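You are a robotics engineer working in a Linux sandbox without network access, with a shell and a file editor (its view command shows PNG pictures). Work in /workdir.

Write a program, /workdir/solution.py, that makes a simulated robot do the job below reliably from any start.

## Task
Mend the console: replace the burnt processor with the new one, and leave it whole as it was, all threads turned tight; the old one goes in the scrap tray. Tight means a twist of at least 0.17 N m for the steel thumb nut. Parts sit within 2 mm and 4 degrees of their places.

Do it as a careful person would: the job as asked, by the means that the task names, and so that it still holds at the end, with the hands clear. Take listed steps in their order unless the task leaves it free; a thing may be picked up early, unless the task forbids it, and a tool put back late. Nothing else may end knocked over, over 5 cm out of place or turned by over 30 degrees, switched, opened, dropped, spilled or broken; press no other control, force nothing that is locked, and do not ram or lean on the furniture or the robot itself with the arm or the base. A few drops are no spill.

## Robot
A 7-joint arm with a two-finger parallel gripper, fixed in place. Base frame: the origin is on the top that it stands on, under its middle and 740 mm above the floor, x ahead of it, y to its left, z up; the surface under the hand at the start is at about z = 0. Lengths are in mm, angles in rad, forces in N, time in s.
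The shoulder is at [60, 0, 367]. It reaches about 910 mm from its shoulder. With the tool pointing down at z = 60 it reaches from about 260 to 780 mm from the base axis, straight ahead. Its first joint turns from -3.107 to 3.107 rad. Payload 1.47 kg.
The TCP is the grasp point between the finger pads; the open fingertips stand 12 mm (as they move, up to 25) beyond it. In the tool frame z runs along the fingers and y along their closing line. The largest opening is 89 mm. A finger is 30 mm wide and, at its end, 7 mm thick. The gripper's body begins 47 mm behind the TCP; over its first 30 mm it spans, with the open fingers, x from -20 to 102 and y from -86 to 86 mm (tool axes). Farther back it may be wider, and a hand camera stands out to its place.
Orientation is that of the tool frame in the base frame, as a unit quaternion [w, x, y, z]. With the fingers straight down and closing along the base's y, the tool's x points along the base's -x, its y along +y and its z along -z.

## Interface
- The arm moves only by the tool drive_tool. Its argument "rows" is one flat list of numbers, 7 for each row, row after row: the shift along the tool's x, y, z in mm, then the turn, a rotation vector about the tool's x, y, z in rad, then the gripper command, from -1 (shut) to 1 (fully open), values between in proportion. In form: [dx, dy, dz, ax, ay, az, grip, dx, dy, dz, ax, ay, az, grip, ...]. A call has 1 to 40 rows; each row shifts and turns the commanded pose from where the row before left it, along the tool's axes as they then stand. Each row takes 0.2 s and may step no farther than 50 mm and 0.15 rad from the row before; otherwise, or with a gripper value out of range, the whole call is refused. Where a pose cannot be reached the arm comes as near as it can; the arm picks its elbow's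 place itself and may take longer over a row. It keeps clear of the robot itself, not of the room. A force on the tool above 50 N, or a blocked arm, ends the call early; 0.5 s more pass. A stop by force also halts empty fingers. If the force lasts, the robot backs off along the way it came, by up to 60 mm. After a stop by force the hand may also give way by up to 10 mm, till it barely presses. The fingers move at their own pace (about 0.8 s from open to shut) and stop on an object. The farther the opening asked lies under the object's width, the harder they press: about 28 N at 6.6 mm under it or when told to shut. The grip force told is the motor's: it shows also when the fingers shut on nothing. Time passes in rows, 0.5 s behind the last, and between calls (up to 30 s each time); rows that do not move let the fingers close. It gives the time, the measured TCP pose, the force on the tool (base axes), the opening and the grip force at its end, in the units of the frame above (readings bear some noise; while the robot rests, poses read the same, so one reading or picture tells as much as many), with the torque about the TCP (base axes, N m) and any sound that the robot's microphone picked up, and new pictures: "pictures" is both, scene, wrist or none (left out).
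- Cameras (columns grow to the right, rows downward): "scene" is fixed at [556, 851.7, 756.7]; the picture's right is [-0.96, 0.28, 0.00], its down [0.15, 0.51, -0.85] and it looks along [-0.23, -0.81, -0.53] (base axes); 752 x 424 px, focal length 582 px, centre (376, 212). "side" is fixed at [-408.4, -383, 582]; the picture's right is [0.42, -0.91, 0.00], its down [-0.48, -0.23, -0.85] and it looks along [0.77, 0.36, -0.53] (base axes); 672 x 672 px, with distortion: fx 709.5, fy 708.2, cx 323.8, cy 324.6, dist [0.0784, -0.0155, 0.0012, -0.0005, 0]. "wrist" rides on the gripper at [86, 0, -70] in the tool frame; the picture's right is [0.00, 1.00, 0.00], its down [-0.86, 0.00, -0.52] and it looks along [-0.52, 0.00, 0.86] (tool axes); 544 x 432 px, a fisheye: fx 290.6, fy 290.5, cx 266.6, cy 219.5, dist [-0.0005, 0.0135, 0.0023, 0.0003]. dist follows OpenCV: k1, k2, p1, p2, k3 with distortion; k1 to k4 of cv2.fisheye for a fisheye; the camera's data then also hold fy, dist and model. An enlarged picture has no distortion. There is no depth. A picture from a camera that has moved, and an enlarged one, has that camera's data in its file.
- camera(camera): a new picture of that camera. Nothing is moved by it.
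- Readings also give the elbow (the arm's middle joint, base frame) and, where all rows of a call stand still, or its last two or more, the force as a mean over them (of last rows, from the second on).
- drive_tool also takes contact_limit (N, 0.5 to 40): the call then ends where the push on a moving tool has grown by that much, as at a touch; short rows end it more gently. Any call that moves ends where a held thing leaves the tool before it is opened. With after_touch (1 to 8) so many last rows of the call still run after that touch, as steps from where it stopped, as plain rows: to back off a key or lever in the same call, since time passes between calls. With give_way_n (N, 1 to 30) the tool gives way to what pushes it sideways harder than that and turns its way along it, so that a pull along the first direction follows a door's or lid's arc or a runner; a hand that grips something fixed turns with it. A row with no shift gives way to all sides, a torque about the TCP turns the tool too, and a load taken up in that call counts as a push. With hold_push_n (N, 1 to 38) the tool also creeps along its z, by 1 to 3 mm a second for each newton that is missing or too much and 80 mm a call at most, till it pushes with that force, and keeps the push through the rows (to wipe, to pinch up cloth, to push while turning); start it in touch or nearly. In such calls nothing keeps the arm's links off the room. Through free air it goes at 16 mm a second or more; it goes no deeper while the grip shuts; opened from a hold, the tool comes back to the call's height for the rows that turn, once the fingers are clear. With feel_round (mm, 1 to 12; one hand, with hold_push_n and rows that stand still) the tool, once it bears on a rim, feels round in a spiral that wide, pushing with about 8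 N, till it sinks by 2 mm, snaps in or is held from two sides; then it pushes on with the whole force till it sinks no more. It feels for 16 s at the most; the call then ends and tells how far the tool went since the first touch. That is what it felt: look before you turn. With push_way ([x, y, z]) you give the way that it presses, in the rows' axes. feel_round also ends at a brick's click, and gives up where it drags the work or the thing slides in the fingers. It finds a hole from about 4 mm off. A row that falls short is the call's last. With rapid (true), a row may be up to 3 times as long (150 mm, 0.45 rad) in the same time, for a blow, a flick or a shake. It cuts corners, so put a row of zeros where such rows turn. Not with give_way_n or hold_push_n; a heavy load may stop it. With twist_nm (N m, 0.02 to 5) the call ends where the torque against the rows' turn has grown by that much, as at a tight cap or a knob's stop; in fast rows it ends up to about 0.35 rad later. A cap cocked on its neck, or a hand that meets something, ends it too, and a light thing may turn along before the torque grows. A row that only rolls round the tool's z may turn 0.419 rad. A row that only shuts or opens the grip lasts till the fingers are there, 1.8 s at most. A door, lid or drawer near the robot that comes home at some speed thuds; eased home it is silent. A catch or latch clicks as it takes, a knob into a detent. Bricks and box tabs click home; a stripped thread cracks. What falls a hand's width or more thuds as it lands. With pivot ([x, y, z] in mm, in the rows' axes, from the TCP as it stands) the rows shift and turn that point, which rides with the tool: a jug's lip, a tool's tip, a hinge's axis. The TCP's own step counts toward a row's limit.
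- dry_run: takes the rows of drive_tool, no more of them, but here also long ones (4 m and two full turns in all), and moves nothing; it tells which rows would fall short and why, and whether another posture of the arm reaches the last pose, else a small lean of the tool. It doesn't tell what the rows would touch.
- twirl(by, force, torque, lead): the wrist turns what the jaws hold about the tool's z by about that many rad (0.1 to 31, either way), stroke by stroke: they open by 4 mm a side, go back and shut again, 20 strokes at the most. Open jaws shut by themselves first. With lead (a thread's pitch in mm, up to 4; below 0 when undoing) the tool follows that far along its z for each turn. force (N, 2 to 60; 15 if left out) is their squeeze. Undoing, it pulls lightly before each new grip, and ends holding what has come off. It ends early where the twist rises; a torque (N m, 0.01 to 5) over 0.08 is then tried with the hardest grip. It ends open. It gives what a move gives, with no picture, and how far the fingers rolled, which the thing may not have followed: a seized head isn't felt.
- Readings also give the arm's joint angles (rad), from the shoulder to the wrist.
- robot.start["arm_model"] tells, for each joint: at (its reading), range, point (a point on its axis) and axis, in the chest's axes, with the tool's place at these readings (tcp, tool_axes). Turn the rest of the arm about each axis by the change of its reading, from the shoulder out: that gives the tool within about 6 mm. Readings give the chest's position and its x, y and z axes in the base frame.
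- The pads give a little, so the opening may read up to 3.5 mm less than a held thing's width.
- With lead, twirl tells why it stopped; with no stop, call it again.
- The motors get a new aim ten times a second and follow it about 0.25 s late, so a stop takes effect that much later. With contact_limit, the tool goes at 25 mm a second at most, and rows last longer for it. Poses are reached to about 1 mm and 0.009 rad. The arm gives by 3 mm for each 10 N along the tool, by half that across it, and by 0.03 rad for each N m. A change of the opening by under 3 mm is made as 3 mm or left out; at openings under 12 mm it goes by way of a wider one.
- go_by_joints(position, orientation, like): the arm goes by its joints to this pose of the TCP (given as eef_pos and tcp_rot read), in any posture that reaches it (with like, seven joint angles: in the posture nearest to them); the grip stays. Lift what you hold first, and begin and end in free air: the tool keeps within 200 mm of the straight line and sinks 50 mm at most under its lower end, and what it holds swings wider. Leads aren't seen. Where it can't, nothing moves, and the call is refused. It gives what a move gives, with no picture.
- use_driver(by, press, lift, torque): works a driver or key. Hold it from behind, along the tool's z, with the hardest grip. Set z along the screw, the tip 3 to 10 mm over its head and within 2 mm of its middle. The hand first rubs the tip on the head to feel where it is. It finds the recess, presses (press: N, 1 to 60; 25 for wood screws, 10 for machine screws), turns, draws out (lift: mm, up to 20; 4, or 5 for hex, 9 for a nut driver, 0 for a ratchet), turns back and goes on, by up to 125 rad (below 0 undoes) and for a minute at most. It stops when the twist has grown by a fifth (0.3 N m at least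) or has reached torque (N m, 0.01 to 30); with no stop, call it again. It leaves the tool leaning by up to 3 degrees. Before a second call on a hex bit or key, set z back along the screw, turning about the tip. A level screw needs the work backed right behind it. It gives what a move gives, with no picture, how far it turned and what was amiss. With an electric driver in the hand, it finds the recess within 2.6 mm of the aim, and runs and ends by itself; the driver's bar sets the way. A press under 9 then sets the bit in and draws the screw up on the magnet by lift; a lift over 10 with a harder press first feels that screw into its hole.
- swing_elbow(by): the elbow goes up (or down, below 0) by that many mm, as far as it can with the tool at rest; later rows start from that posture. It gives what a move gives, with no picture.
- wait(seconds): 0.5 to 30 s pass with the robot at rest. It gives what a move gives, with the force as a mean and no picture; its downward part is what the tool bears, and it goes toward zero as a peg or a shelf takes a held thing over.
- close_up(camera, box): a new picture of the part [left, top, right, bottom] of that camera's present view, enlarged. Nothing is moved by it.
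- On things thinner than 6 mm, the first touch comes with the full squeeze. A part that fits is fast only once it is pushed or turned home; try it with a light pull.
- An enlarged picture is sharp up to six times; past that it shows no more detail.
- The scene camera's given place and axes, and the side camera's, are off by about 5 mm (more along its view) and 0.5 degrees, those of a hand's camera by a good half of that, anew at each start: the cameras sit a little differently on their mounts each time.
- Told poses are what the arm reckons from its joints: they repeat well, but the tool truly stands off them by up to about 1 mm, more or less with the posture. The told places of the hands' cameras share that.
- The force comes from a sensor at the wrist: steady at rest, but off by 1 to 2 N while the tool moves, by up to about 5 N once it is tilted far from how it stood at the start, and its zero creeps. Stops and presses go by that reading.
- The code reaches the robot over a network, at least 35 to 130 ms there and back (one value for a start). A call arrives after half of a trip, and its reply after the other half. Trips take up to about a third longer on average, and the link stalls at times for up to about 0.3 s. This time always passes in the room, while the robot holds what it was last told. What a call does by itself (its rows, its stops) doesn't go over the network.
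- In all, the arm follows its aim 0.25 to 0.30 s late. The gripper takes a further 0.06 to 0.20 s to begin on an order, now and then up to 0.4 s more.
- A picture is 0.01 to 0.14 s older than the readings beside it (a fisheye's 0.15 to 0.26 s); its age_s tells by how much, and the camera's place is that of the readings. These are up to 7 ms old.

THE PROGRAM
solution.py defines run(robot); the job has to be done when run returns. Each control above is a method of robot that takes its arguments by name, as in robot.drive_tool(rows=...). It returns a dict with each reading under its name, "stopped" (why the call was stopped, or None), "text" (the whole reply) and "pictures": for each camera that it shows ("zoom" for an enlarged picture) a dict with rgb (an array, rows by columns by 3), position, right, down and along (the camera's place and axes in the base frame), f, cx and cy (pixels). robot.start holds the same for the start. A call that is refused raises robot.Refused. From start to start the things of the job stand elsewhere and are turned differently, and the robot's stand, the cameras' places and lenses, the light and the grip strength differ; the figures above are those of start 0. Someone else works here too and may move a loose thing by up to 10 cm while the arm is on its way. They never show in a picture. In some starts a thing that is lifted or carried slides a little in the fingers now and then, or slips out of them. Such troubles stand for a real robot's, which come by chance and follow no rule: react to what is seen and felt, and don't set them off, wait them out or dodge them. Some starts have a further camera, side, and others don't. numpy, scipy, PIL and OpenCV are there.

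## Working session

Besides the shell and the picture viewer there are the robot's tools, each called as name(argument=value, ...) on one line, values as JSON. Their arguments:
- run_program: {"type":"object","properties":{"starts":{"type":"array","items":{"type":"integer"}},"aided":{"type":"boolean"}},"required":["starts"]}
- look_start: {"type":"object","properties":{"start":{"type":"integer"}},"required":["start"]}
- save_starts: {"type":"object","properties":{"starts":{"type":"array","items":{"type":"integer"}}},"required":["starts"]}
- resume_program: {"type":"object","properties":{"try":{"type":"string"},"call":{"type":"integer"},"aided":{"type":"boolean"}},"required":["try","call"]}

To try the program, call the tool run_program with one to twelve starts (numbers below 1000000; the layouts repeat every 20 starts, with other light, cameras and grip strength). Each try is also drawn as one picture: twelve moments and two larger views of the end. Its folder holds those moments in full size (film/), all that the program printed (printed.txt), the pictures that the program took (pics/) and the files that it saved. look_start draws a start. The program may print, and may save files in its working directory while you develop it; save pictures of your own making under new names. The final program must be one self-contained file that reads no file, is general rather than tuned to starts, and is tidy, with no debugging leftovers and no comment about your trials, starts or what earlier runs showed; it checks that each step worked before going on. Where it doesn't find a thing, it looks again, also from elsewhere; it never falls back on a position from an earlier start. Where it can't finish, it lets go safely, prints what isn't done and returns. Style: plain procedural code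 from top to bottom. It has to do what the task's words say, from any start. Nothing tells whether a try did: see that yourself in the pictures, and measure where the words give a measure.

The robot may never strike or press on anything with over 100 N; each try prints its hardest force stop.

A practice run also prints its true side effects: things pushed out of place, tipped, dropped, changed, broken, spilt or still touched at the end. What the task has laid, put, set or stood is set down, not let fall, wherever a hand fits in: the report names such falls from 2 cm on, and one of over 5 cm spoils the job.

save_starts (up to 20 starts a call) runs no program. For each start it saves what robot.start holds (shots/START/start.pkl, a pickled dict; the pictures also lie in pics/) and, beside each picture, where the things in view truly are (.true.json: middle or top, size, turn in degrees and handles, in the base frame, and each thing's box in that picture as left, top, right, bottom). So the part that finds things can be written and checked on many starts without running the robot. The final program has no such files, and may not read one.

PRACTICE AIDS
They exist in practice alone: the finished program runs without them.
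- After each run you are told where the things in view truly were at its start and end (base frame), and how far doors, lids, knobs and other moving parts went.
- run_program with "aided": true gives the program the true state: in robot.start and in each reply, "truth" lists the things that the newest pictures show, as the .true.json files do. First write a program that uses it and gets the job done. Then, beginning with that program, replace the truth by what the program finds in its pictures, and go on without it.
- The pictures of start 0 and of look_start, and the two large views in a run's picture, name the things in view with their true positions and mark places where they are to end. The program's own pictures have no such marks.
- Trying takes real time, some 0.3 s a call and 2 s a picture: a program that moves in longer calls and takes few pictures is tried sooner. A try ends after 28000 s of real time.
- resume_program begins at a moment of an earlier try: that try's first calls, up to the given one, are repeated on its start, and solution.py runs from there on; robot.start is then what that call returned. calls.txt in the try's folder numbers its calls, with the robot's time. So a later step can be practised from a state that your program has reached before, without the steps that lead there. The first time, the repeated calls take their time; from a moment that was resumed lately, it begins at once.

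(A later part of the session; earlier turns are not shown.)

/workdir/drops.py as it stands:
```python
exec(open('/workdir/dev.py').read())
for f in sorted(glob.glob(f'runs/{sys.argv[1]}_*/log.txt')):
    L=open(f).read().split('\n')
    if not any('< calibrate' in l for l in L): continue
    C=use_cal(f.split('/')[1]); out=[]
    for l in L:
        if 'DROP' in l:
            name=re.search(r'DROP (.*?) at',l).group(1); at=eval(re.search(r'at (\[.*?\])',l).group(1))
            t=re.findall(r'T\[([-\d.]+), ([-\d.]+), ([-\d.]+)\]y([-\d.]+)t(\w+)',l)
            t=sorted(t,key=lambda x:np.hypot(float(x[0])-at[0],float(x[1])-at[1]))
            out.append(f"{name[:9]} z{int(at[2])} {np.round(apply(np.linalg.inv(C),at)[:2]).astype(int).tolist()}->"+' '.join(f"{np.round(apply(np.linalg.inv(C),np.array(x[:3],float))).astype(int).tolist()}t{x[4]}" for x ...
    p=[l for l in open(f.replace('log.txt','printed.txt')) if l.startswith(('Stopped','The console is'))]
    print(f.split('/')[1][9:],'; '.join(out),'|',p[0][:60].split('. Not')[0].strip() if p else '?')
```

```bash
cd /workdir && cat src/g_handle.py
```

```text
# ---------------------------------------------------------------- taking and putting

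def offset_from_seat(name, T):
    """How far a part at T is off its seat: sideways, upward, and in angle."""
    shape = THINGS[name]
    off = np.linalg.inv(place_of("console") @ shape["seat"]) @ T
    turn = wrap(yaw_of(off), 2 * np.pi if shape["keyed"] else shape["period"]) if shape["period"] else 0.0
    return np.linalg.norm(off[:2, 3]), off[2, 3], max(abs(turn), tilt_of(off))


def sight_on_seat(robot, name):
    """Looks for a part on its seat, or a little over it; gives its pose or None."""
    shape = THINGS[name]
    seat = place_of("console") @ shape["seat"]
    view = look_at(robot, shape, seat)
    spread = (0.2, 0.2, 3, 0.005, 0.005, 0.005) if name in NUTS else (1, 1, 2, 0.02, 0.02, 0.02)
    T = best_fit(view, shape, [raised(seat, up) for up in (0, 3, 6)], spread, covers_for(name))
    return T if T is not None and offset_from_seat(name, T)[0] < 3 else None


def locate(robot, name):
    """Goes over a thing and measures where it is now, wherever it has got to."""
    for attempt in range(6):
        if STATE["held"] is None:
            untwist_arm(robot, 0.9)
        guess = place_of(name)
        heading = heading_of(best_grasp(name, guess)[0]) if "seat" in THINGS[name] else yaw_of(place_of("console"))
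        travel(robot, viewpoint(guess[:3, 3], heading, TRAVEL_HEIGHT), TRAVEL_HEIGHT)
        if name in STATE["seated"]:
            if not track_console(robot):
                continue
            T = sight_on_seat(robot, name)
            if T is not None:
                return T
            STATE["seated"].remove(name)
            STATE["places"][name] = guess
        T = sight(robot, name, guess, 25, LYING if tilt_of(guess) < 0.03 else TILTED)
        if T is None and attempt > 0:
            T = find_fallen(robot, name, guess[:3, 3])
        if T is None:
            T = spot_in(robot, look_wide(robot), name, guess[:3, 3])
        found = search(robot, name) if T is None else T
        if THINGS[name]["period"] == np.pi:
            found = found @ pose([0, 0, 0], np.pi * round((yaw_of(guess) - yaw_of(found)) / np.pi))
        STATE["places"][name] = found
        if T is not None and distance(T, guess) < 20:
            return found
    raise Stuck(f"the {name} could not be located")


def crowded(tool, opening, name):
    """Whether the hand, coming down to this pose, would meet a known thing other than the named one."""
    camera_and_wrist = [[30, 104, -30, 30, -120, -47], [-50, 50, -50, 50, -200, -120], [-120, 50, -65, 65, -295, -200]]
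    boxes = np.vstack([hand_boxes(opening), [[-40, 36, -86, 86, -120, -47]], camera_and_wrist])
    points = np.vstack([apply(T, shape["bulk"]) for shape, T in others(name)])
    local = apply(np.linalg.inv(tool), np.vstack([points - [0, 0, down] for down in (0, 15, 30)]))[:, None]
    return ((local > boxes[:, 0::2] - 1) & (local < boxes[:, 1::2] + 1)).all(2).any()


def seat_pose(name, in_hand):
    """The tool's pose when a part, held in this way, is on its seat."""
    shape, console = THINGS[name], place_of("console")
    seat = console @ shape["seat"]
    if name in NUTS:
        tool = hand_pose(seat[:3, 3], yaw_of(console))
        return pose(-tool[:3, :3] @ in_hand[:3, 3]) @ tool
    tool = seat @ np.linalg.inv(in_hand)
    if not shape["keyed"] and abs(roll_of(tool)) > 2.2:
        tool = seat @ pose([0, 0, 0], np.pi) @ np.linalg.inv(in_hand)
    return tool


def suits_seat(name, in_hand):
    """Whether a part held in this way can go onto its seat with the hand upright and the fingers clear of the studs."""
    askew = wrap(heading_of(seat_pose(name, in_hand)) - yaw_of(place_of("console")), np.pi)
    return -in_hand[2, 2] > np.cos(0.15) and abs(askew) < 0.3 and abs(in_hand[0, 3]) < 20


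def awkwardness(name, T, tool, width, blocked):
    """What a grasp costs by the wrist's roll, by what is in the way, and by blocked grasps like it."""
    in_hand, wrist = np.linalg.inv(tool) @ T, abs(roll_of(tool))
    at_seat = abs(roll_of(seat_pose(name, in_hand))) if suits_seat(name, in_hand) else 2.8
    tries = sum(distance(tool, old) < 5 and abs(tool[:3, 1] @ old[:3, 1]) > 0.8 for old in blocked)
    hindrance = 7 * tries + 10 * crowded(tool, width + GAP, name) + 20 * (not in_reach(tool))
    return max(wrist, at_seat) + 5 * (wrist > 2.7) + hindrance


def best_grasp(name, T, blocked=()):
    """The tool's pose and the width with which to take a part at T.

    The hand leans against the part as far as its reach demands, or to stay upright where the part is tilted.
    """
    shape, options, level = THINGS[name], [], tilt_of(T) < 0.06
    if level:
        T = pose([*T[:2, 3], max(T[2, 3], 0)], yaw_of(T) if shape["period"] else yaw_of(place_of("console")))
    on_pedestal = shape["keyed"] and T[2, 3] > 8 and level
    grips, blocked = (shape["grips"][:1], ()) if name in STATE["seated"] else (shape["grips"], blocked)
    turns = np.arange(0, 2 * np.pi - 0.01, min(shape["period"], np.pi) or np.pi / 6)
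    for (x, hold, width), turn in product(grips, turns):
        slope = abs((T @ pose([0, 0, 0], turn))[2, 1])
        for lean in (0, 0.25, 0.4, 0.5, 0.6, 0.7, 0.85):
            over = hold - 3.2 * on_pedestal + 12 * slope + 15 * np.sin(lean) - tip_length(width) * (1 - np.cos(lean))
            tool = T @ hand_pose([x, 0, over], turn, lean)
            if in_reach(tool) or lean > 0.8:
                cost = 0.1 * abs(wrap(turn)) + 3 * lean + 10 * slope + 3 * (x != 0)
                options.append((cost + awkwardness(name, T, tool, width, blocked), tool, width))
                if lean > tilt_of(T) - 0.1:
                    break
    return min(options, key=lambda option: option[0])[1:]


def reach_for(robot, name, short=0.0):
    """Brings the open fingers down round a part, to their full depth or short of it; gives the part's pose.

    The fingertips move out as they shut, so after a touch they are drawn back by that much.
    """
    blocked = []
    for attempt in range(6):
        gap = GAP if attempt < 3 else GAP / 2
        STATE["opening"] = THINGS[name]["grips"][0][2] + gap
        T = locate(robot, name)
        tool, STATE["grip"] = best_grasp(name, T, blocked)
        tool, STATE["opening"] = raised(tool, short), STATE["grip"] + gap
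        before = motion(25 * ((0, 0, 1) - tool[2, 1] * tool[:3, 1])) @ tool
        travel(robot, raised(before, TRAVEL_HEIGHT - before[2, 3]), TRAVEL_HEIGHT)
        if drive(robot, [before], 5, contact_limit=5):
            line_up(robot, before)
            STATE["idle_load"] = STATE["load"]
            free = drive(robot, [motion(tool[:3, 3] - STATE["tool"][:3, 3]) @ STATE["aim"]], 4, contact_limit=4)
            if STATE["tool"][2, 3] < tool[2, 3] + np.interp(attempt, (0, 3), (1.5, THINGS[name]["slack"])):
                if not free:
                    growth = tip_length(STATE["grip"]) - tip_length(STATE["opening"])
                    drive(robot, [STATE["aim"] @ motion([0, 0, -growth - 0.5])])
                return T
        blocked.append(tool)
        rise(robot, TRAVEL_HEIGHT)
    raise Stuck(f"the fingers could not get round the {name}")


def holding():
    """Whether the part is still in the fingers; if it is not, it is noted as lying below them."""
    name = STATE["held"]
    if name is not None and abs(STATE["width"] - STATE["grip"]) > 5:
        print(f"The {name} is no longer in the fingers and has to be found again.")
        T = place_of(name)
        STATE["places"][name], STATE["held"] = pose([*T[:2, 3], 0], yaw_of(T)), None
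    return STATE["held"] is not None


def measure_held(robot, spread=(0.3, 0.3, 3)):
    """Measures how the part sits in the fingers, in which it may have slid; tells whether it is there.

    One picture tells depth poorly, so a part counts as shifted sideways only where nothing else fits as well.
    """
    if not holding():
        return False
    name = STATE["held"]
    shape, covers = THINGS[name], covers_for(name)
    view = look_at(robot, shape, place_of(name))
    tool, tilt = STATE["tool"], 0.005 if name in NUTS else 0.03
    slid = [raised(tool @ motion([x, 0, 0]) @ STATE["as_gripped"], up) for x in (0, -4, 4) for up in range(-15, 13, 3)]
    best = 0.5
    for guesses, free in (([tool @ STATE["as_gripped"]], spread), (slid[:10], spread), (slid, (2, 2, 3))):
        fits = [fit_pose(view, shape, guess, (*free, tilt, tilt, 0.02), covers) for guess in guesses]
        T, share = max(fits, key=lambda fit: fit[1])
        if share > best + 0.1:
            STATE["in_hand"], best = np.linalg.inv(tool) @ T, share
        if best > 0.8:
            break
    return holding()


def carry_height():
    """How high the TCP is carried. A processor is held only by its thin edge, so it stays low."""
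    name = STATE["held"]
    if name is None or not THINGS[name]["keyed"]:
        return TRAVEL_HEIGHT
    return LOW_CARRY + STATE["tool"][2, 3] - place_of(name)[2, 3]


def lift(robot, name, T):
    """Raises the gripped part, which was at T, unless something holds it down; tells whether it came along."""
    STATE["seated"].discard(name)
    STATE["places"][name], STATE["held"] = T, name
    STATE["in_hand"] = STATE["as_gripped"] = np.linalg.inv(STATE["tool"]) @ T
    measure_held(robot, (0.5, 0.5, 0.35) if name in NUTS else (2, 2, 0.2))
    STATE["as_gripped"] = STATE["in_hand"]
    bottom, top, stalls = STATE["tool"][2, 3], carry_height(), 0
    for height in (bottom + 10, top, top, top, top):
        if not holding() or stalls > (0 if name in NUTS else 2):
            break
        before = STATE["tool"][2, 3]
        stalls += not lower(robot, before - height, 6 + 3 * stalls, 5) and STATE["tool"][2, 3] < before + 1.5
        if STATE["load"] - STATE["idle_load"] > 3.5:
            lower(robot, STATE["tool"][2, 3] - bottom, 8, 2)
            break
        if holding() and STATE["tool"][2, 3] > top - 2:
            return True
    let_go(robot)
    STATE["places"][name] = T
    if offset_from_seat(name, T)[0] < 3:
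        STATE["seated"].add(name)
    return False


def pick(robot, name):
    T = reach_for(robot, name)
    set_fingers(robot, 0)
    return lift(robot, name, T)


def let_go(robot):
    if STATE["held"] is not None:
        STATE["places"][STATE["held"]] = place_of(STATE["held"])
    STATE["held"] = None
    set_fingers(robot, STATE["grip"] + 10)
    lower(robot, STATE["tool"][2, 3] - TRAVEL_HEIGHT, 6, 5)


def low_way(tool):
    """Poses that take the held processor past the side of the studs to above a tool pose, or None."""
    console, name = place_of("console"), STATE["held"]
    studs = apply(console, [(STUD_X, 0, 0), (-STUD_X, 0, 0)])[:, :2]
    corners = apply(console, [(x, y, 0) for x in (-116, 0, 116) for y in (-60, 60)])[:, :2]
    detours = [via for count in range(4) for via in permutations(corners, count)]
    routes = [np.array([STATE["aim"][:2, 3], *via, tool[:2, 3]]) for via in detours]
    for route in sorted(routes, key=lambda route: np.linalg.norm(np.diff(route, axis=0), axis=1).sum()):
        legs = [np.linspace(a, b, int(np.linalg.norm(b - a) / 18) + 3)[1:] for a, b in zip(route, route[1:])]
        points = np.vstack([route[0], *legs])
        radius = polar(points.T)[0]
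        if np.linalg.norm(points[:, None] - studs, axis=2).min() < 52 or radius.min() < min(220, radius[0], radius[-1]):
            continue
        way = poses_along(points, tool, carry_height())
        if all(in_reach(T) and not crowded(T, STATE["grip"] + 2, name) for T in way[1:]):
            return way
    return None


def carry_over(robot, tool):
    """Carries the held part to above a tool pose; tells whether it got there with the part."""
    way = low_way(tool) if carry_height() < TRAVEL_HEIGHT else None
    if way is None:
        return travel(robot, raised(tool, TRAVEL_HEIGHT - tool[2, 3]), TRAVEL_HEIGHT) & holding()
    return drive(robot, way) & holding()


def set_down(robot, T, leeway=6):
    """Lowers the held part to T until it bears, and lets it go if that is at the right height; tells whether it did."""
    name = STATE["held"]
    if carry_over(robot, T @ np.linalg.inv(STATE["in_hand"])) and measure_held(robot):
        above = raised(T @ np.linalg.inv(STATE["in_hand"]), 12)
        touched = not (drive(robot, [above], 5, contact_limit=4) and lower(robot, 18, 3, 2))
        if touched and measure_held(robot) and abs(place_of(name)[2, 3] - T[2, 3]) < leeway:
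            let_go(robot)
            return True
    holding()
    rise(robot, carry_height())
    return False


def shrunk(cells, half):
    """The cells round which a rectangle of these half sizes fits among the given cells."""
    room = np.ones([2 * int(size / MAP_STEP) + 1 for size in half[::-1]], np.uint8)
    return cv2.erode(cells.astype(np.uint8), room, borderValue=0) > 0


def bare_spots(name, margin, across=False):
    """The points of the bench's map with room for a part and the hand, along the console or across; nearest first."""
    free, order = STATE["bench"].copy(), -1 if across else 1
    for other, T in others(STATE["held"]):
        free &= ~cells_near(apply(T, other["bulk"]), 6)
    free = shrunk(free, np.add(THINGS[name]["half"], margin)[::order])
    free &= shrunk(STATE["low"], np.add((50, 85), margin)[::order])
    spots = grid_points(np.eye(4), (MAP_HALF, MAP_HALF), MAP_STEP, 0)[::2, ::2][free[::2, ::2]]
    radius = polar(apply(STATE["map_frame"], spots).T)[0]
    spots = spots[(radius > 250 + 300 * lean_of(STATE["aim"])) & (radius < 670)]
    return spots[np.argsort(np.linalg.norm(apply(STATE["map_frame"], spots) - STATE["aim"][:3, 3], axis=1))]


def leaves_room(name, spot, large_spots):
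    """Whether the large parts that are still to come off find places with this part at the spot."""
    waiting, half = len(STATE["seated"] & {"fan", "heat sink"}), np.array(THINGS["fan"]["half"])
    rest = large_spots[(np.abs(large_spots - spot)[:, :2] > half + THINGS[name]["half"] + 10).any(1), :2]
    return waiting == 0 or len(rest) > 0 and (waiting == 1 or (np.ptp(rest, axis=0) > 2 * half + 10).any())


def free_place(name):
    """The nearest place on the bench for the held part, a roomy one if there is one; or None."""
    turns = np.arange(0, 2 * np.pi - 0.01, THINGS[name]["period"] or np.pi / 12)
    for thrifty, margin, across in product((True, False), (14, 7, 0), (False, True)):
        large_spots = bare_spots("fan", margin)
        for spot in bare_spots(name, margin, across):
            if thrifty and not leaves_room(name, spot, large_spots):
                continue
            frame = STATE["map_frame"] @ pose(spot, across * np.pi / 2)
            places = [frame @ pose([0, 0, 0], turn) for turn in turns]
            tools = [T @ np.linalg.inv(STATE["in_hand"]) for T in places]
            for T, tool in sorted(zip(places, tools), key=lambda pair: abs(wrap(heading_of(pair[1]) - yaw_of(frame)))):
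                if name == "new processor" and abs(roll_of(hand_pose(T[:3, 3], yaw_of(T)))) > 2.2:
                    continue
                if abs(roll_of(tool)) < 2.4 and not crowded(tool, STATE["grip"] + 2 * GAP, name):
                    return T
    return None


def park(robot, name):
    """Sets the held part down on a bare place of the bench, unless it slips out on the way.

    If it bears too early at one place after another, it hangs lower in the fingers than it seems.
    """
    for attempt in range(8):
        T = free_place(name)
        if T is None:
            break
        if set_down(robot, T, 6 if attempt < 2 else 16) or not holding():
            return
        STATE["bench"] &= ~cells_near(T[None, :3, 3], 20)
    raise Stuck(f"there was no free place for the {name}")


def tipping_place(name):
    """A place on the bench, turned to the hand's heading, where the hand has room to lean far over; or None."""
    spots = [spot for spot in apply(STATE["map_frame"], bare_spots(name, 4)[::3]) if polar(spot)[0] < 570]
    for turn, spot in product((0, 0.35, -0.35, 0.7, -0.7, 1.1, -1.1, 1.5, -1.5), spots):
        T = pose(spot, polar(spot)[1] + turn)
        swept = apply(T, [(x, side * y, 0) for x, y in ((-300, 65), (-50, 86), (115, 30)) for side in (1, -1)])
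        tools = [T @ hand_pose([0, 0, 28], 0, lean) for lean in TIPPING_LEANS]
        if polar(apply(T, [-250, 0, 0]))[0] > 230 and STATE["low"][cells_near(swept, 0)].all():
            if all(in_reach(tool) and not crowded(tool, NUT_WIDTH + GAP, name) for tool in tools):
                return T
    return None


def tip_nut(robot, place):
    """Turns over the nut that lies upside down at the place: onto its rim, and on onto its hub.

    For each quarter turn the hand leans far over, grips with a corner of its pads and swings to the other side.
    In between, the open fingers stay round the nut, which would roll away.
    """
    def hand(lean, height):
        return place @ hand_pose([0, 0, height], 0, lean) @ motion([13, 0, -21.5])

    taking, leaving = TIPPING_LEANS
    travel(robot, hand(taking, 120), TRAVEL_HEIGHT)
    if drive(robot, [hand(taking, 35)], 5, contact_limit=5):
        line_up(robot, hand(taking, 35))
        for height, leans in ((4.3, [taking]), (NUT_WIDTH / 2, np.linspace(leaving, taking, 8))):
            drive(robot, [hand(lean, height + 3) for lean in leans], 4, contact_limit=6)
            lower(robot, 3, 3, 1)
            set_fingers(robot, 0)
            gripped = abs(STATE["width"] - NUT_WIDTH) < 4
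            if gripped and drive(robot, [raised(STATE["aim"], 20), hand(leaving, 32)], 10):
                lower(robot, 26, 3, 2)
            set_fingers(robot, NUT_WIDTH + 7)
            if not gripped:
                break
    rise(robot, TRAVEL_HEIGHT)


def turn_over(robot, name):
    """Sets down a nut that is held upside down or on its rim where there is room, and turns it the right way up.

    One on its rim needs only to be let go leaning toward its hub.
    """
    T = tipping_place(name)
    if T is None:
        raise Stuck(f"there was no room to turn the {name} over")
    STATE["bench"] &= ~cells_near(T[None, :3, 3], 20)
    leaning = motion(turn=[0, TOPPLING_LEAN * (THINGS[name]["lies"] == "on its rim"), 0])
    if set_down(robot, T @ pose([0, 0, 0], yaw_of(place_of(name)) - heading_of(STATE["tool"])) @ leaning):
        STATE["places"][name] = T
        lying = locate(robot, name)
        if THINGS[name]["lies"] == "upturned" and distance(lying, T) < 20:
            tip_nut(robot, pose([*lying[:2, 3], 0], yaw_of(T)))
    elif holding():
        park(robot, name)


def put_in_tray(robot, name):
    """Sets the held part down in the middle of the tray, unless it slips out on the way."""
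    for attempt in range(4):
        tray = place_of("tray")
        turns = [pose([*tray[:2, 3], 4], yaw_of(tray) + k * np.pi / 2) for k in range(4)]
        tools = [T @ np.linalg.inv(STATE["in_hand"]) for T in turns]
        costs = [abs(roll_of(tool) + 0.5) + 10 * crowded(tool, 54, name) for tool in tools]
        if not holding() or set_down(robot, turns[np.argsort(costs)[attempt // 2]]) or not holding():
            return
        locate(robot, "tray")
    raise Stuck(f"the {name} could not be set down in the tray")


def sink_onto_seat(robot, name, leeway):
    """Lowers the held part from just over its studs or socket, more firmly where it rubs; tells whether it is down."""
    for limit in (4, 7, 10):
        touched = not lower(robot, max(offset_from_seat(name, place_of(name))[1], 0) + 3, limit, 2)
        if not measure_held(robot):
            return False
        aside, over, _ = offset_from_seat(name, place_of(name))
        if aside > 4 or touched and over < (6.5 if name in NUTS else leeway):
            return aside <= 4
    return False


def put_on_seat(robot, name):
    """Fits the held part onto its studs or into its socket and lets it go there, or else parks it again."""
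    shape = THINGS[name]
    nudges = [(0, 0, 0), (0, 0, 0), *ring(0, 0, 0.9, 0, count=5)[:, :3]]
    for nudge, leeway in zip(nudges, np.linspace(1.0, 1.8, len(nudges))):
        if carry_over(robot, seat_pose(name, STATE["in_hand"])) and track_console(robot) and measure_held(robot):
            if not suits_seat(name, STATE["in_hand"]):
                break
            near = drive(robot, [raised(seat_pose(name, STATE["in_hand"]), shape["entry"] + 6)], 5, contact_limit=4)
            if near and track_console(robot) and measure_held(robot):
                line_up(robot, pose(nudge) @ raised(seat_pose(name, STATE["in_hand"]), shape["entry"] + 3))
                if holding() and sink_onto_seat(robot, name, leeway):
                    if shape["keyed"]:
                        lower(robot, 6, 12, 1)
                    let_go(robot)
                    return
        if not holding():
            let_go(robot)
            return
        if STATE["tool"][2, 3] < carry_height() - 2:
            lower(robot, STATE["tool"][2, 3] - carry_height(), 6, 5)
    park(robot, name)
```

```bash
cd /workdir && cat src/h_job.py; python3 drops.py 044 | tail -90
```

```text
# ---------------------------------------------------------------- the steps of the job

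def stroke(robot, angle, step, torque):
    """Grips the nut between the open fingers, turns it up to a torque and lets go; gives why it stopped, if it did.

    The stroke keeps to the middle of the wrist's range, where the hand stays over the stud.
    """
    roll(robot, -angle / 2 - STATE["joints"][6])
    set_fingers(robot, 0)
    gripped = abs(STATE["width"] - NUT_WIDTH) < 4
    stopped = roll(robot, angle, step, twist_nm=torque) if gripped else "no nut in the fingers"
    set_fingers(robot, NUT_WIDTH + 9)
    return stopped


def turn_nut(robot, by):
    """Turns the nut between the open fingers by so many mm up its thread; gives why it stopped short, if it did."""
    count = int(abs(by) / PITCH * 2 * np.pi / STROKE) + 1
    for _ in range(count):
        stopped = stroke(robot, -by / count / PITCH * 2 * np.pi, 0.41, BEARING_TORQUE if by < 0 else UNDOING_TORQUE)
        if stopped:
            return stopped
        drive(robot, [raised(STATE["aim"], by / count)])
    return ""


def twist_tight(robot):
    """Turns the nut between the open fingers on until its twist is high enough; tells whether it got so far.

    If the fingers keep slipping, the last strokes settle for less, though still for more than the job asks.
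    """
    for torque in [TIGHTENING_TORQUE] * 6 + list(np.linspace(TIGHTENING_TORQUE, LEAST_TORQUE, 4)[1:]):
        stopped = stroke(robot, STROKE, 0.071, float(torque))
        if stopped:
            return "torque" in stopped
    return False


def unscrew(robot, name):
    """Turns a nut up to the end of its thread, or a turn on if it seems to be there; tells whether it ran freely."""
    over = offset_from_seat(name, reach_for(robot, name, 2))[1]
    return name not in STATE["seated"] or not turn_nut(robot, THREAD if over < 1.5 else max(THREAD - over, 0) + PITCH)


def on_bench(T):
    return abs(T[2, 3]) < 3 and tilt_of(T) < 0.1


def take_off(robot, name):
    """Takes a part off the console and leaves it on the bench."""
    for _ in range(6):
        if name in NUTS and name in STATE["seated"] and not unscrew(robot, name):
            continue
        if pick(robot, name):
            park(robot, name)
        if name not in STATE["seated"] and on_bench(locate(robot, name)):
            return
    raise Stuck(f"the {name} could not be taken off")


def in_tray(T):
    off = np.linalg.inv(levelled(place_of("tray"))) @ T
    return np.abs(off[:2, 3]).max() < 24 and T[2, 3] < 9


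def scrap(robot, name):
    """Brings a part into the scrap tray, unless it lies there."""
    for _ in range(6):
        locate(robot, "tray")
        if name not in STATE["seated"] and in_tray(locate(robot, name)):
            return
        if pick(robot, name):
            put_in_tray(robot, name)
    raise Stuck(f"the {name} did not get into the tray")


def sits_right(robot, name):
    """Looks whether a part is on its seat; a nut may still be high on its thread."""
    STATE["seated"].add(name)
    T = locate(robot, name)
    aside, over, turn = offset_from_seat(name, T)
    if aside < 1.8 and over < (8 if name in NUTS else 1.5 if THINGS[name]["keyed"] else 1.8) and turn < 0.06:
        STATE["seated"].add(name)
        return True
    STATE["seated"].discard(name)
    STATE["places"][name] = T
    return False


def put_on(robot, name):
    """Brings a part from where it lies onto its seat."""
    for _ in range(8):
        if pick(robot, name):
            if name in NUTS and THINGS[name]["lies"] != "upright":
                turn_over(robot, name)
            elif suits_seat(name, STATE["in_hand"]):
                put_on_seat(robot, name)
            else:
                park(robot, name)
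        if offset_from_seat(name, place_of(name))[0] < 5 and sits_right(robot, name):
            return
    raise Stuck(f"the {name} could not be fitted")


def reach_for_nut(robot, name):
    """Brings the open fingers round a nut on its stud; gives its height over the seat."""
    for _ in range(3):
        over = offset_from_seat(name, reach_for(robot, name, 2))[1]
        if name in STATE["seated"]:
            return over
        put_on(robot, name)
    raise Stuck(f"the {name} did not stay on its stud")


def is_down(robot, name):
    """Looks whether a nut is down on the fan."""
    aside, over, _ = offset_from_seat(name, locate(robot, name))
    return aside < 2 and over < 2


def back_off(robot, name):
    """Undoes a nut by one turn. A nut that bears alone tips the fan, and this lets it lie level again."""
    for _ in range(3):
        reach_for_nut(robot, name)
        if not turn_nut(robot, PITCH):
            return
    raise Stuck(f"the {name} could not be backed off")


def run_down(robot, name):
    """Turns a nut down until it bears on the fan. One that binds higher up is backed off and tried again."""
    for _ in range(6):
        if "torque" in turn_nut(robot, -reach_for_nut(robot, name) - 2):
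            if is_down(robot, name):
                return
            back_off(robot, name)
    raise Stuck(f"the {name} did not run down its thread")


def tighten(robot, name):
    """Turns a nut that is down on the fan on until it is tight."""
    for _ in range(4):
        reach_for_nut(robot, name)
        if twist_tight(robot) and is_down(robot, name):
            return
        run_down(robot, name)
    raise Stuck(f"the {name} did not get tight")


def get_ready(robot):
    """Finds the console and everything else that the job needs."""
    STATE["places"]["console"] = find_console(robot)
    STATE["seated"] = {"fan", "heat sink", "burnt processor", *NUTS}
    STATE["places"].update({name: place_of(name) for name in STATE["seated"]})
    calibrate(robot)
    survey(robot)


def withdraw(robot):
    """Sets down what is still held and takes the hand clear."""
    try:
        if holding():
            rise(robot, carry_height())
            park(robot, STATE["held"])
    except (Stuck, robot.Refused):
        lower(robot, STATE["tool"][2, 3] - 20, 3)
        let_go(robot)
    rise(robot, 250)


def run(robot):
    STATE["bias"] = np.zeros(3)
    note(robot.start)
    lens = make_view(robot.start["pictures"]["wrist"], True)
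    STATE.update(aim=STATE["tool"], opening=FULL_OPENING, lens=lens, mount=np.linalg.inv(STATE["tool"]) @ lens["told"],
                 mount_error=np.eye(4), places={"stand": np.eye(4)}, seated=set(), held=None)
    steps = [(take_off, "first nut"), (take_off, "second nut"), (take_off, "fan"), (take_off, "heat sink"),
             (scrap, "burnt processor"), (put_on, "new processor"), (put_on, "heat sink"), (put_on, "fan"),
             (put_on, "first nut"), (run_down, "first nut"), (back_off, "first nut"), (put_on, "second nut"),
             (run_down, "second nut"), (tighten, "second nut"), (tighten, "first nut"), (tighten, "second nut"),
             (scrap, "burnt processor")]
    try:
        get_ready(robot)
        while steps:
            step, name = steps[0]
            step(robot, name)
            steps.pop(0)
        print("The console is mended, and the burnt processor is in the scrap tray.")
    except Exception as trouble:
        left = ", ".join(f"{step.__name__.replace('_', ' ')} the {name}" for step, name in steps)
        print(f"Stopped: {trouble}. Not done: {left}.")
    withdraw(robot)
120 second nu z117 [-169, -16]->[-170,-15,7]t0; heat sink z141 [-208, 45]->[-193,50,19]t0; burnt pro z70 [-233, 18]->[0,1,25]t0; new proce z56 [1, 3]->[199,118,15]t0 | The console is mended, and the burnt processor is in the scr
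122 first nut z67 [169, 0]->[168,0,121]t0; second nu z124 [-175, 3]->[-56,1,76]t0; burnt pro z68 [-80, -82]->[0,1,25]t0; burnt pro z70 [-36, -70]->[0,1,25]t0; burnt pro z56 [-238, -126]->[0,1,25]t0; new proce z71 [16, 66]->[200,116,15]t0 | Stopped: the new processor was not found
123 first nut z48 [170, -1]->[172,11,7]t0; second nu z126 [230, -2]->[233,28,7]t180; heat sink z141 [194, 137]->[224,171,19]t0; fan z116 [71, 143]->[73,143,8]t0; first nut z139 [171, 12]->[233,28,7]t180; first nut z126 [56, 0]->[57,1,81]t0; second nu z139 [234, 29]->[242,25,7]t0; second nu z138 [127, -16]->[57,1,81]t0 | The console is mended, and the burnt processor is in the scr
124 second nu z69 [-57, 131]->[-55,131,7]t0; burnt pro z54 [-180, 25]->[-179,26,9]t0 | The console is mended, and the burnt processor is in the scr
125 first nut z140 [55, 0]->[55,1,81]t0; first nut z72 [162, -2]->[152,-60,7]t0; second nu z139 [-212, -54]->[-243,-56,7]t0; fan z126 [209, 12]->[191,25,8]t0; fan z140 [150, 11]->[193,26,8]t0; first nut z140 [85, -21]->[273,-21,7]t180; first nut z118 [-244, -55]->[-280,-64,7]t0; first nut z141 [-142, -80]->[28,-125,13]t142 | Stopped: the fingers could not get round the first nut
126 second nu z125 [-54, 132]->[19,127,7]t0; heat sink z125 [71, 216]->[66,202,19]t0; burnt pro z70 [-1, 48]->[-5,29,26]t20; first nut z115 [19, 127]->[19,127,7]t0; first nut z90 [20, 128]->[19,127,17]t0; first nut z139 [4, 101]->[15,93,119]t180; first nut z141 [-59, 106]->[-53,100,7]t180; first nut z141 [38, 37]->[2,88,7]t0; first nut z100 [2, 88]->[-99,143,7]t180 | Stopped: the first nut could not be fitted
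128 first nut z129 [56, 0]->[57,0,81]t0; first nut z92 [162, 4]->[170,-61,7]t0; burnt pro z70 [-1, -21]->[-1,3,25]t0; new proce z69 [122, -41]->[144,-17,12]t28 | Stopped: the fingers could not get round the new processor.
130 second nu z63 [-54, 127]->[-53,73,11]t53; burnt pro z70 [-2, 24]->[-1,0,25]t0; burnt pro z68 [-140, 48]->[-102,51,29]t0; new proce z55 [200, 113]->[201,113,15]t0; second nu z104 [-54, 127]->[-53,127,7]t0 | The console is mended, and the burnt processor is in the scr
133 fan z122 [0, 1]->[0,1,62]t0; heat sink z134 [-1, 1]->[0,1,48]t0; heat sink z139 [100, 47]->[145,84,19]t0; heat sink z90 [144, 85]->[141,86,23]t9; first nut z125 [55, 1]->[14,-40,28]t90 | Stopped: the second nut was not found
138 heat sink z121 [-1, 0]->[-2,0,48]t0; heat sink z126 [227, 198]->[226,199,19]t0; heat sink z140 [227, 198]->[240,193,19]t0; heat sink z96 [240, 193]->[239,203,19]t0; heat sink z139 [158, 67]->[176,15,19]t150 | Stopped: the heat sink was not found
63 heat sink z126 [223, 221]->[196,222,19]t0; fan z106 [78, 143]->[80,141,8]t0; first nut z55 [175, -2]->[177,-3,7]t0; second nu z140 [-6, 25]->[36,20,23]t180 | Stopped: the fingers could not get round the second nut
77 burnt pro z55 [-192, 81]->[-187,89,9]t0; new proce z69 [201, 116]->[199,116,15]t0 | The console is mended, and the burnt processor is in the scr
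```

```bash
cd /workdir && cat dbg.py && cat x_slip.py && cat dev.py | head -80; ls runs | grep 044
```

```text
# ======== development logging (not part of the final program)
import time as _time, traceback as _tb
_LOG = open("log.txt", "w"); _D = dict(depth=0, t=0.0, n=0, truth={})
def _f(x):
    if isinstance(x, np.ndarray) and x.shape == (4, 4):
        if x[2, 2] < -0.3: return f"H({x[0,3]:.1f},{x[1,3]:.1f},{x[2,3]:.1f} h{np.degrees(heading_of(x)):.1f} l{np.degrees(lean_of(x)):.1f})"
        return f"P({x[0,3]:.1f},{x[1,3]:.1f},{x[2,3]:.1f} y{np.degrees(yaw_of(x)):.1f} t{np.degrees(tilt_of(x)):.1f})"
    if isinstance(x, np.ndarray): return str(np.round(x, 1).tolist()) if x.size < 8 else "arr"
    if isinstance(x, (float, np.floating)): return f"{x:.2f}"
    if isinstance(x, dict): return ""
    if isinstance(x, (list, tuple)): return "[" + " ".join(_f(y) for y in x[:6]) + "]" if len(x) < 7 else f"[{len(x)}]"
    if isinstance(x, (str, int, bool, np.bool_)) or x is None: return str(x)[:40]
    return ""
def _log(s): _LOG.write(f"{_D['n']:4d} {_D['t']:6.1f} " + "." * _D["depth"] + s + "\n"); _LOG.flush()
def _wrap(name, head=False, extra=None):
    fn = globals()[name]
    def w(*a, **k):
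        sig = " ".join(s for s in map(_f, a[:3]) if s)
        if head: _log(f"> {name} {sig}")
        _D["depth"] += 1
        try: r = fn(*a, **k)
        finally: _D["depth"] -= 1
        _log(f"< {name} {sig} = {_f(r)} {extra(r, *a) if extra else ''}")
        return r
    w.__name__ = name
    globals()[name] = w
_TN = {"fan": "cooling fan", "first nut": "steel thumb nut", "second nut": "steel thumb nut", "console": "open console", "tray": "scrap tray"}
def _tr(name): return " ".join(f"T{t.get('centre', t.get('top'))}y{t['yaw']}t{t.get('tilt')}" for t in _D["truth"].get(_TN.get(name, name), []))
for _n in ("find_console", "survey", "take_off", "scrap", "put_on", "tighten", "run_down", "back_off", "pick", "unscrew", "turn_nut", "park", "put_in_tray", "put_on_seat", "search", "withdraw"): _wrap(_n, True)
_wrap("calibrate", True, lambda r, *a: f"{np.round(STATE['mount_error'][:3,3],2)} {np.round(Rotation.from_matrix(STATE['mount_error'][:3,:3]).as_rotvec()*1000,1)} {_f(place_of('console'))} {_tr('fan')} bias {np.round(STATE['bias'],2)}")
for _n in ("locate", "sight_on_seat"): _wrap(_n, False, lambda r, robot, name: f"q{_D.get('q')} " + _tr(name))
_wrap("sight", False, lambda r, robot, name, *a: f"q{_D.get('q')}")
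for _n in ("spot_in", "free_place", "sits_right", "lift", "set_down", "low_way", "twist_tight"): _wrap(_n)
_wrap("reach_for", False, lambda r, *a: f"{_f(STATE['tool'])} j3 {STATE['joints'][2]:.1f}")
_wrap("find_fallen", False, lambda r, v, name, *a: f"q{_D.get('q')} " + _tr(name))
_wrap("measure_held", False, lambda r, *a: f"{np.round(STATE['in_hand'][:3,3],2)} {np.round(Rotation.from_matrix(STATE['in_hand'][:3,:3]@np.diag([1,-1,-1])).as_rotvec()*1000)} w{STATE['width']} q{_D.get('q')}")
_wrap("line_up", False, lambda r, robot, T: f"err {np.round(STATE['tool'][:3,3]-T[:3,3],2)} {np.round(Rotation.from_matrix(STATE['tool'][:3,:3]@T[:3,:3].T).as_rotvec()*1000)}")
_wrap("lower", False, lambda r, *a: f"{_f(STATE['tool'])} F{_D['F']} " + (_f(offset_from_seat(STATE['held'], place_of(STATE['held']))) if STATE['held'] else ""))
_sv = survey
def survey(robot):
    import pickle
    _sv(robot); pickle.dump({k: v for k, v in STATE.items() if k != "lens"}, open("state.pkl", "wb"))
_ag, _lw = agreement, look_at
def agreement(*a):
    q = _ag(*a); _D["q"] = (_D.get("q") or []) + [round(float(q), 2)]
    if len(_D["q"]) > 4: _D["q"] = _D["q"][:1] + [max(_D["q"][1:-2])] + _D["q"][-2:]
    return q
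def look_at(*a, **k): _D["q"] = []; return _lw(*a, **k)
class _Robot:
    def __init__(s, r): s.r = r; s.start = r.start; s.Refused = r.Refused
    def __getattr__(s, name):
        def call(**k):
            _D["n"] += 1
            try: r = getattr(s.r, name)(**k)
            except s.Refused as e: _log(f"REFUSED {name} {e}"); raise
            _D["t"] = r.get("time", _D["t"]); _D["F"] = r.get("ft_force", _D.get("F"))
            if r.get("truth"):
                for t in r["truth"]: _D["truth"][t["name"]] = [u for u in r["truth"] if u["name"] == t["name"]]
            skip = ("time", "eef_pos", "tcp_rot", "ft_", "mean force", "grip_w", "grasp_f", "joint", "elbow", "chest", "stops so far", "taken", "picture")
            ex = [l.replace("the force on the tool changed by as much as was asked; the commanded pose now lies on the row's line as far as the tool got", "touch")[:230] for l in r["text"].split("\n") if l and not l.startswith(skip)]
            if name in ("twirl", "go_by_joints", "swing_elbow", "dry_run") or (name == "drive_tool" and (ex or "hold_push_n" in k)):
                _log(f"! {name} {({a: b for a, b in k.items() if a in ('by', 'feel_round', 'hold_push_n', 'contact_limit')})} {r.get('eef_pos')} w{r.get('grip_width')} F{r.get('ft_force')} j{np.round(r.get('joint angles', [0]*7), 1)[[2,6]]} " + " | ".join(ex))
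            return r
        return call
_run = run
def run(robot):
    try: _run(_Robot(robot))
    except Exception: _log(_tb.format_exc()); print("Stopped:", _tb.format_exc().strip().split(": ")[-1][-120:])
    import pickle; pickle.dump({k: v for k, v in STATE.items() if k != "lens"}, open("end.pkl", "wb"))
    if "bench" in STATE: cv2.imwrite("bench.png", STATE["bench"].astype(np.uint8)[::-1] * 255)
    print("t", _D["t"], "calls", _D["n"])
_lf, _gr, _RB = lift, get_ready, _Robot
_S = dict(at=None)
def get_ready(robot):
    _S["rng"] = np.random.default_rng(int(robot.start["pictures"]["wrist"]["rgb"].sum()) % 100000)
    _gr(robot)
def lift(robot, name, T):
    _S["at"] = _D["t"] + 1.1 + _S["rng"].uniform(1, 9.5) if _S["rng"].random() < 0.4 else None
    return _lf(robot, name, T)
def run_down(robot, name): pass
def back_off(robot, name): pass
def tighten(robot, name): pass
class _Robot(_RB):
    def drive_tool(s, **k):
        call = _RB.__getattr__(s, "drive_tool")
        if _S["at"] is None or STATE["held"] is None: return call(**k)
        rows = np.reshape(k["rows"], (-1, 7)).copy()
        if rows[0, 6] > -0.99: return call(**k)
        dur = np.maximum(0.2, np.linalg.norm(rows[:, :3], axis=1) / 25) if "contact_limit" in k else np.full(len(rows), 0.2)
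        late = np.flatnonzero(_D["t"] + np.cumsum(dur) > _S["at"])
        if len(late) == 0 or not np.abs(rows[:, :6]).any(): return call(**k)
        _S["at"] = None
        rows = rows[:late[0] + 3]; rows[late[0]:, 6] = 2 * (STATE["width"] + 5) / FULL_OPENING - 1
        k["rows"] = rows.ravel().tolist(); call(**k)
        s.wait(seconds=0.6)
        r = call(rows=[0, 0, 0, 0, 0, 0, -1]); r["stopped"] = "the held thing left the tool"
        s.camera(camera="wrist"); s.camera(camera="scene")
        _log(f"DROP {STATE['held']} at {r['eef_pos']} local {np.round(apply(np.linalg.inv(place_of('console')), r['eef_pos'])[:2])} w{r['grip_width']} {_tr(STATE['held'])}")
        return r
import glob,json,time,pickle,sys
for _f in sorted(glob.glob('/workdir/src/[a-h]_*.py')): exec(compile(open(_f).read(),_f,'exec'))
STATE['mount_error']=np.eye(4)
def load(path,w=88.7):
    p=json.load(open(path[:-4]+'.json'))
    for k in('position','right','down','along'): p[k]=np.array(p[k],float)
    p['rgb']=cv2.imread(path)[:,:,::-1].copy()
    hand=p.get('model')=='fisheye' or (p['rgb'].shape[1]==544)
    v=make_view(p,hand); v['path']=path
    v['hand']=[]
    if hand:
        v['tool']=v['told']@np.linalg.inv(MOUNT); v['hand']=[(hand_boxes(w),v['tool'])]
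    return v
_s=np.sin(np.radians(31.2)); _c=np.cos(np.radians(31.2))
MOUNT=np.array([[0,-_c,-_s,86.2],[1,0,0,0],[0,-_s,_c,-69.8],[0,0,0,1.]])
def truth(s):
    th={}
    for f in sorted(glob.glob(f'/workdir/shots/{s%20}/pics/*.true.json')):
        for t in json.load(open(f))['things']:
            if 'centre' in t or 'top' in t: th.setdefault(t['name'],t)
    return th
def true_console(s):
    f=truth(s)['cooling fan']; return pose([*f['centre'][:2],0],np.radians(f['yaw']+180))
def u8(x): return np.clip(x,0,255).astype(np.uint8)
def show(ims,cols=3,out='/tmp/m.png'):
    h=max(i.shape[0] for i in ims); w=max(i.shape[1] for i in ims); rows=(len(ims)+cols-1)//cols
    W=np.zeros((h*rows,w*min(cols,len(ims)),3),np.uint8)
    for k,i in enumerate(ims):
        i=u8(i)
        if i.ndim==2: i=np.dstack([i]*3)
        W[(k//cols)*h:(k//cols)*h+i.shape[0],(k%cols)*w:(k%cols)*w+i.shape[1]]=i
    cv2.imwrite(out,W[:,:,::-1])
def gridview(v,T,half,step,z,tick=10):
    im=top_view(v,T,half,step,z)[0][::-1].copy()
    for x in range(-int(half[0]//tick)*tick,int(half[0])+1,tick):
        for y in range(-int(half[1]//tick)*tick,int(half[1]//tick)*tick+1,tick):
            c=(int(round((x+half[0])/step)),im.shape[0]-1-int(round((y+half[1])/step)))
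            cv2.drawMarker(im,c,(255,0,0) if x and y else (255,255,0),cv2.MARKER_CROSS,5)
    return im
def pic(run,n,w=88.7): return load(glob.glob(f'/workdir/runs/{run}*/pics/{n:03d}_[zw]*.png')[0],w)

def draw(v,items,k=1.5,reach=0.8,crop=None):
    im=cv2.resize(u8(v['rgb']),None,fx=k,fy=k,interpolation=cv2.INTER_CUBIC)
    for it in items:
        sh,T=it[:2]; cov=it[2] if len(it)>2 else ()
        m=match_edges(v,sh,T,reach,cov); at=project(v,apply(T,sh['edges'][m['index'],:3]))
        g=np.full(len(at),9.); g[m['found']]=np.abs(edge_gaps(m,sh,T))
        for p,e,s in zip(at,g,m['per_mm']):
            cv2.circle(im,tuple(int(x) for x in ((p+.5)*k-.5)*16),16,(0,255,255) if e<max(.9,.5*s) else (255,0,255),-1,cv2.LINE_AA,4)
    return im if crop is None else im[int(crop[1]*k):int(crop[3]*k),int(crop[0]*k):int(crop[2]*k)]
def handmask(v,k=1):
    h,w=v['rgb'].shape[:2]; u,vv=np.meshgrid(np.arange(0,w,2),np.arange(0,h,2))
    T=camera_pose(v); P=apply(T,np.stack([(u-v['cx'])/v['f'],(vv-v['cy'])/v['f'],np.ones(u.shape)],-1).reshape(-1,3)*400)
    m=cv2.resize(behind(v,P,v['hand']).reshape(u.shape).astype(np.uint8),(w,h)); im=cv2.convertScaleAbs(v['rgb'],alpha=1.6,beta=20)
    im[cv2.morphologyEx(m,cv2.MORPH_GRADIENT,np.ones((2,2)))>0]=(255,0,0); return im
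import re
def picfiles(run):
    d=glob.glob(f'/workdir/runs/{run}')[0]
    calls=[int(l.split()[0]) for l in open(d+'/calls.txt') if l.split()[-1] in('close_up','camera')]
    files=[f for f in sorted(glob.glob(d+'/pics/*.png'),key=lambda f:int(f.split('/')[-1].split('_')[0])) if '/000_' not in f]
    return dict(zip(calls,files))
def picc(run,call,w=88.7):
    m=picfiles(run); return load(m[max(c for c in m if c<=call)],w)
def use_cal(run):
    l=[l for l in open(f'/workdir/runs/{run}/log.txt') if '< calibrate' in l][0]
    a,b=[np.array(x.split(),float) for x in re.findall(r'\[([^\]]*)\]',l)[:2]]
    STATE['mount_error']=motion(a,b/1000); return P(l)
def P(l):
    x,y,z,yw=map(float,re.search(r'P\(([-\d.]+),([-\d.]+),([-\d.]+) y([-\d.]+)',l).groups()); return pose([x,y,z],np.radians(yw))
STATE['cast']=np.ones(3)
_picc=picc
def picc(run,call,w=88.7):
    m=picfiles(run); wide=[f for c,f in m.items() if c<=call and 'wrist' in f]
    load(wide[-1] if wide else f'/workdir/runs/{run}/pics/000_wrist.png'); return _picc(run,call,w)
044_start120
044_start122
044_start123
044_start124
044_start125
044_start126
044_start128
044_start130
044_start133
044_start138
044_start63
044_start77
```

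```bash
cd /workdir && tail -60 runs/044_start122/log.txt | cut -c1-220; ls runs/044_start122
```

```text
 436  658.6 ...< sight burnt processor P(450.8,193.6,3.0 y178.1 t0.0) = None q[0.55, 0.65, 0.31, 0.17]
 438  660.7 ...< sight burnt processor P(440.7,203.5,3.0 y90.3 t0.0) = None q[0.27, 0.59, 0.29, 0.26]
 440  663.1 ...< sight burnt processor P(452.7,201.6,18.0 y97.0 t0.0) = None q[0.24, 0.71, 0.31, 0.28]
 442  665.4 ...< sight burnt processor P(454.8,193.6,18.0 y178.1 t0.0) = P(449.7,193.2,4.0 y3.6 t0.0) q[0.53, 0.72, 0.66, 0.72]
 442  665.4 ..< spot_in burnt processor = P(449.7,193.2,4.0 y3.6 t0.0) 
 442  665.4 .< locate burnt processor = P(449.7,193.2,4.0 y3.6 t0.0) q[0.53, 0.72, 0.66, 0.72] T[324.0, 430.0, 25.0]y-90.0t0
 442  665.4 < scrap burnt processor = None 
 442  665.4 > put_on new processor
 442  665.4 .> pick new processor
 445  672.5 ....< sight new processor P(208.9,629.9,10.0 y90.4 t0.0) = P(208.9,630.1,10.0 y90.1 t0.0) q[1.0, 1.0, 1.0, 1.0]
 445  672.5 ...< locate new processor = P(208.9,630.1,10.0 y90.1 t0.0) q[1.0, 1.0, 1.0, 1.0] T[208.0, 630.0, 15.0]y-90.0t0
 451  683.3 ...< line_up H(208.9,630.1,56.0 h90.1 l0.0) = None err [-0.05 -0.3  -0.4 ] [ 1. -1. -1.]
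 452  685.4 ..< reach_for new processor = P(208.9,630.1,10.0 y90.1 t0.0) H(209.0,630.9,31.5 h90.0 l0.1) j3 0.4
 455  688.3 ...< measure_held [2 2 0.20] = True [-0.8   0.28 21.66] [-5. -2. -8.] w44.1 q[0.99]
 456  689.8 ...< lower -10.00 6 = True H(208.6,630.3,41.3 h90.0 l0.1) F[-0.2, 0.6, -0.8] [230.54 -0.16 0.01]
 457  691.7 ...< lower -28.36 6 = True H(209.5,629.9,69.8 h90.0 l0.2) F[-0.2, 0.6, -0.7] [229.78 28.33 0.01]
 457  691.7 ..< lift new processor P(208.9,630.1,10.0 y90.1 t0.0) = True 
 457  691.7 .< pick new processor = True 
 457  691.7 .> put_on_seat new processor
 457  691.7 ..< low_way H(324.6,431.1,41.5 h89.8 l0.1) = [19] 
 462  697.7 ..DROP new processor at [258.7, 445.8, 71.8] local [16. 66.] w0.0 T[208.0, 630.0, 15.0]y-90.0t0
 464  703.0 ..< lower -68.20 6 = True H(260.5,445.2,140.2 h91.0 l0.2) F[-0.1, 0.6, -0.6] 
 464  703.0 .< put_on_seat new processor = None 
 464  703.0 .> pick new processor
 467  705.6 ....< sight new processor P(259.8,445.2,0.0 y91.4 t0.0) = None q[0.15, 0.28, 0.22, 0.24]
 471  709.3 .....< sight new processor P(219.7,471.0,3.0 y117.3 t0.0) = None q[0.41, 0.51, 0.45, 0.48]
 473  711.4 .....< sight new processor P(215.7,479.0,3.0 y117.3 t0.0) = None q[0.35, 0.55, 0.32, 0.39]
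 475  714.2 .....< sight new processor P(217.7,481.0,18.0 y117.3 t0.0) = None q[0.51, 0.62, 0.6, 0.56]
 477  716.2 .....< sight new processor P(219.7,473.0,18.0 y117.3 t0.0) = None q[0.41, 0.59, 0.6, 0.62]
 477  716.2 ....< spot_in new processor = None 
 477  716.2 ....> search new processor
 482  722.3 ......< sight new processor P(213.7,475.0,3.0 y117.3 t0.0) = None q[0.49, 0.59, 0.47, 0.51]
 484  724.5 ......< sight new processor P(215.7,467.0,3.0 y117.3 t0.0) = None q[0.42, 0.51, 0.43, 0.39]
 486  727.0 ......< sight new processor P(215.7,479.0,18.0 y117.3 t0.0) = None q[0.54, 0.53, 0.33, 0.32]
 488  729.5 ......< sight new processor P(221.7,473.0,18.0 y117.3 t0.0) = None q[0.38, 0.54, 0.28, 0.32]
 488  729.5 .....< spot_in new processor = None 
 490  731.9 .....< find_fallen new processor [259.8, 445.2, 0.0] = None q[0.31, 0.59, 0.49, 0.58] T[208.0, 630.0, 15.0]y-90.0t0
 495  745.8 ......< sight new processor P(215.7,469.0,3.0 y117.3 t0.0) = None q[0.48, 0.53, 0.4, 0.38]
 497  748.2 ......< sight new processor P(211.7,477.0,3.0 y117.3 t0.0) = None q[0.5, 0.51, 0.41, 0.36]
 497  748.2 .....< spot_in new processor = None 
 499  750.9 .....< find_fallen new processor [259.8, 445.2, 0.0] = None q[0.56, 0.6, 0.51, 0.56] T[208.0, 630.0, 15.0]y-90.0t0
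 504  765.0 ......< sight new processor P(218.6,479.9,3.0 y124.1 t0.0) = None q[0.38, 0.43, 0.34, 0.4]
 506  767.1 ......< sight new processor P(210.6,475.8,3.0 y117.3 t0.0) = None q[0.35, 0.45, 0.31, 0.29]
 506  767.1 .....< spot_in new processor = None 
 509  772.2 .....< spot_in new processor = None 
 514  778.3 ......< sight new processor P(210.6,473.8,3.0 y117.3 t0.0) = None q[0.48, 0.43, 0.5, 0.34]
 516  780.8 ......< sight new processor P(212.6,481.8,18.0 y117.3 t0.0) = None q[0.35, 0.44, 0.28, 0.37]
 516  780.8 .....< spot_in new processor = None 
 519  787.1 .....< spot_in new processor = None 
 524  794.9 ......< sight new processor P(210.6,469.8,3.0 y117.3 t0.0) = None q[0.38, 0.48, 0.39, 0.39]
 526  797.1 ......< sight new processor P(222.6,477.9,3.0 y124.1 t0.0) = None q[0.38, 0.44, 0.42, 0.41]
 528  799.7 ......< sight new processor P(220.6,481.9,18.0 y117.3 t0.0) = None q[0.44, 0.46, 0.39, 0.44]
 530  801.7 ......< sight new processor P(226.6,487.9,18.0 y117.3 t0.0) = None q[0.39, 0.5, 0.41, 0.3]
 530  801.7 .....< spot_in new processor = None 
 535  807.8 ......< sight new processor P(212.6,473.8,3.0 y117.3 t0.0) = None q[0.45, 0.49, 0.4, 0.4]
 537  810.7 ......< sight new processor P(218.6,477.9,18.0 y117.3 t0.0) = None q[0.54, 0.56, 0.43, 0.49]
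 539  812.8 ......< sight new processor P(218.7,467.9,18.0 y103.8 t0.0) = None q[0.32, 0.54, 0.4, 0.42]
 539  812.8 .....< spot_in new processor = None 
 539  812.8 > withdraw 
 540  814.9 < withdraw  = None 
bench.png
calls.txt
end.pkl
film
film.png
log.txt
pics
printed.txt
solution.py
state.pkl
```

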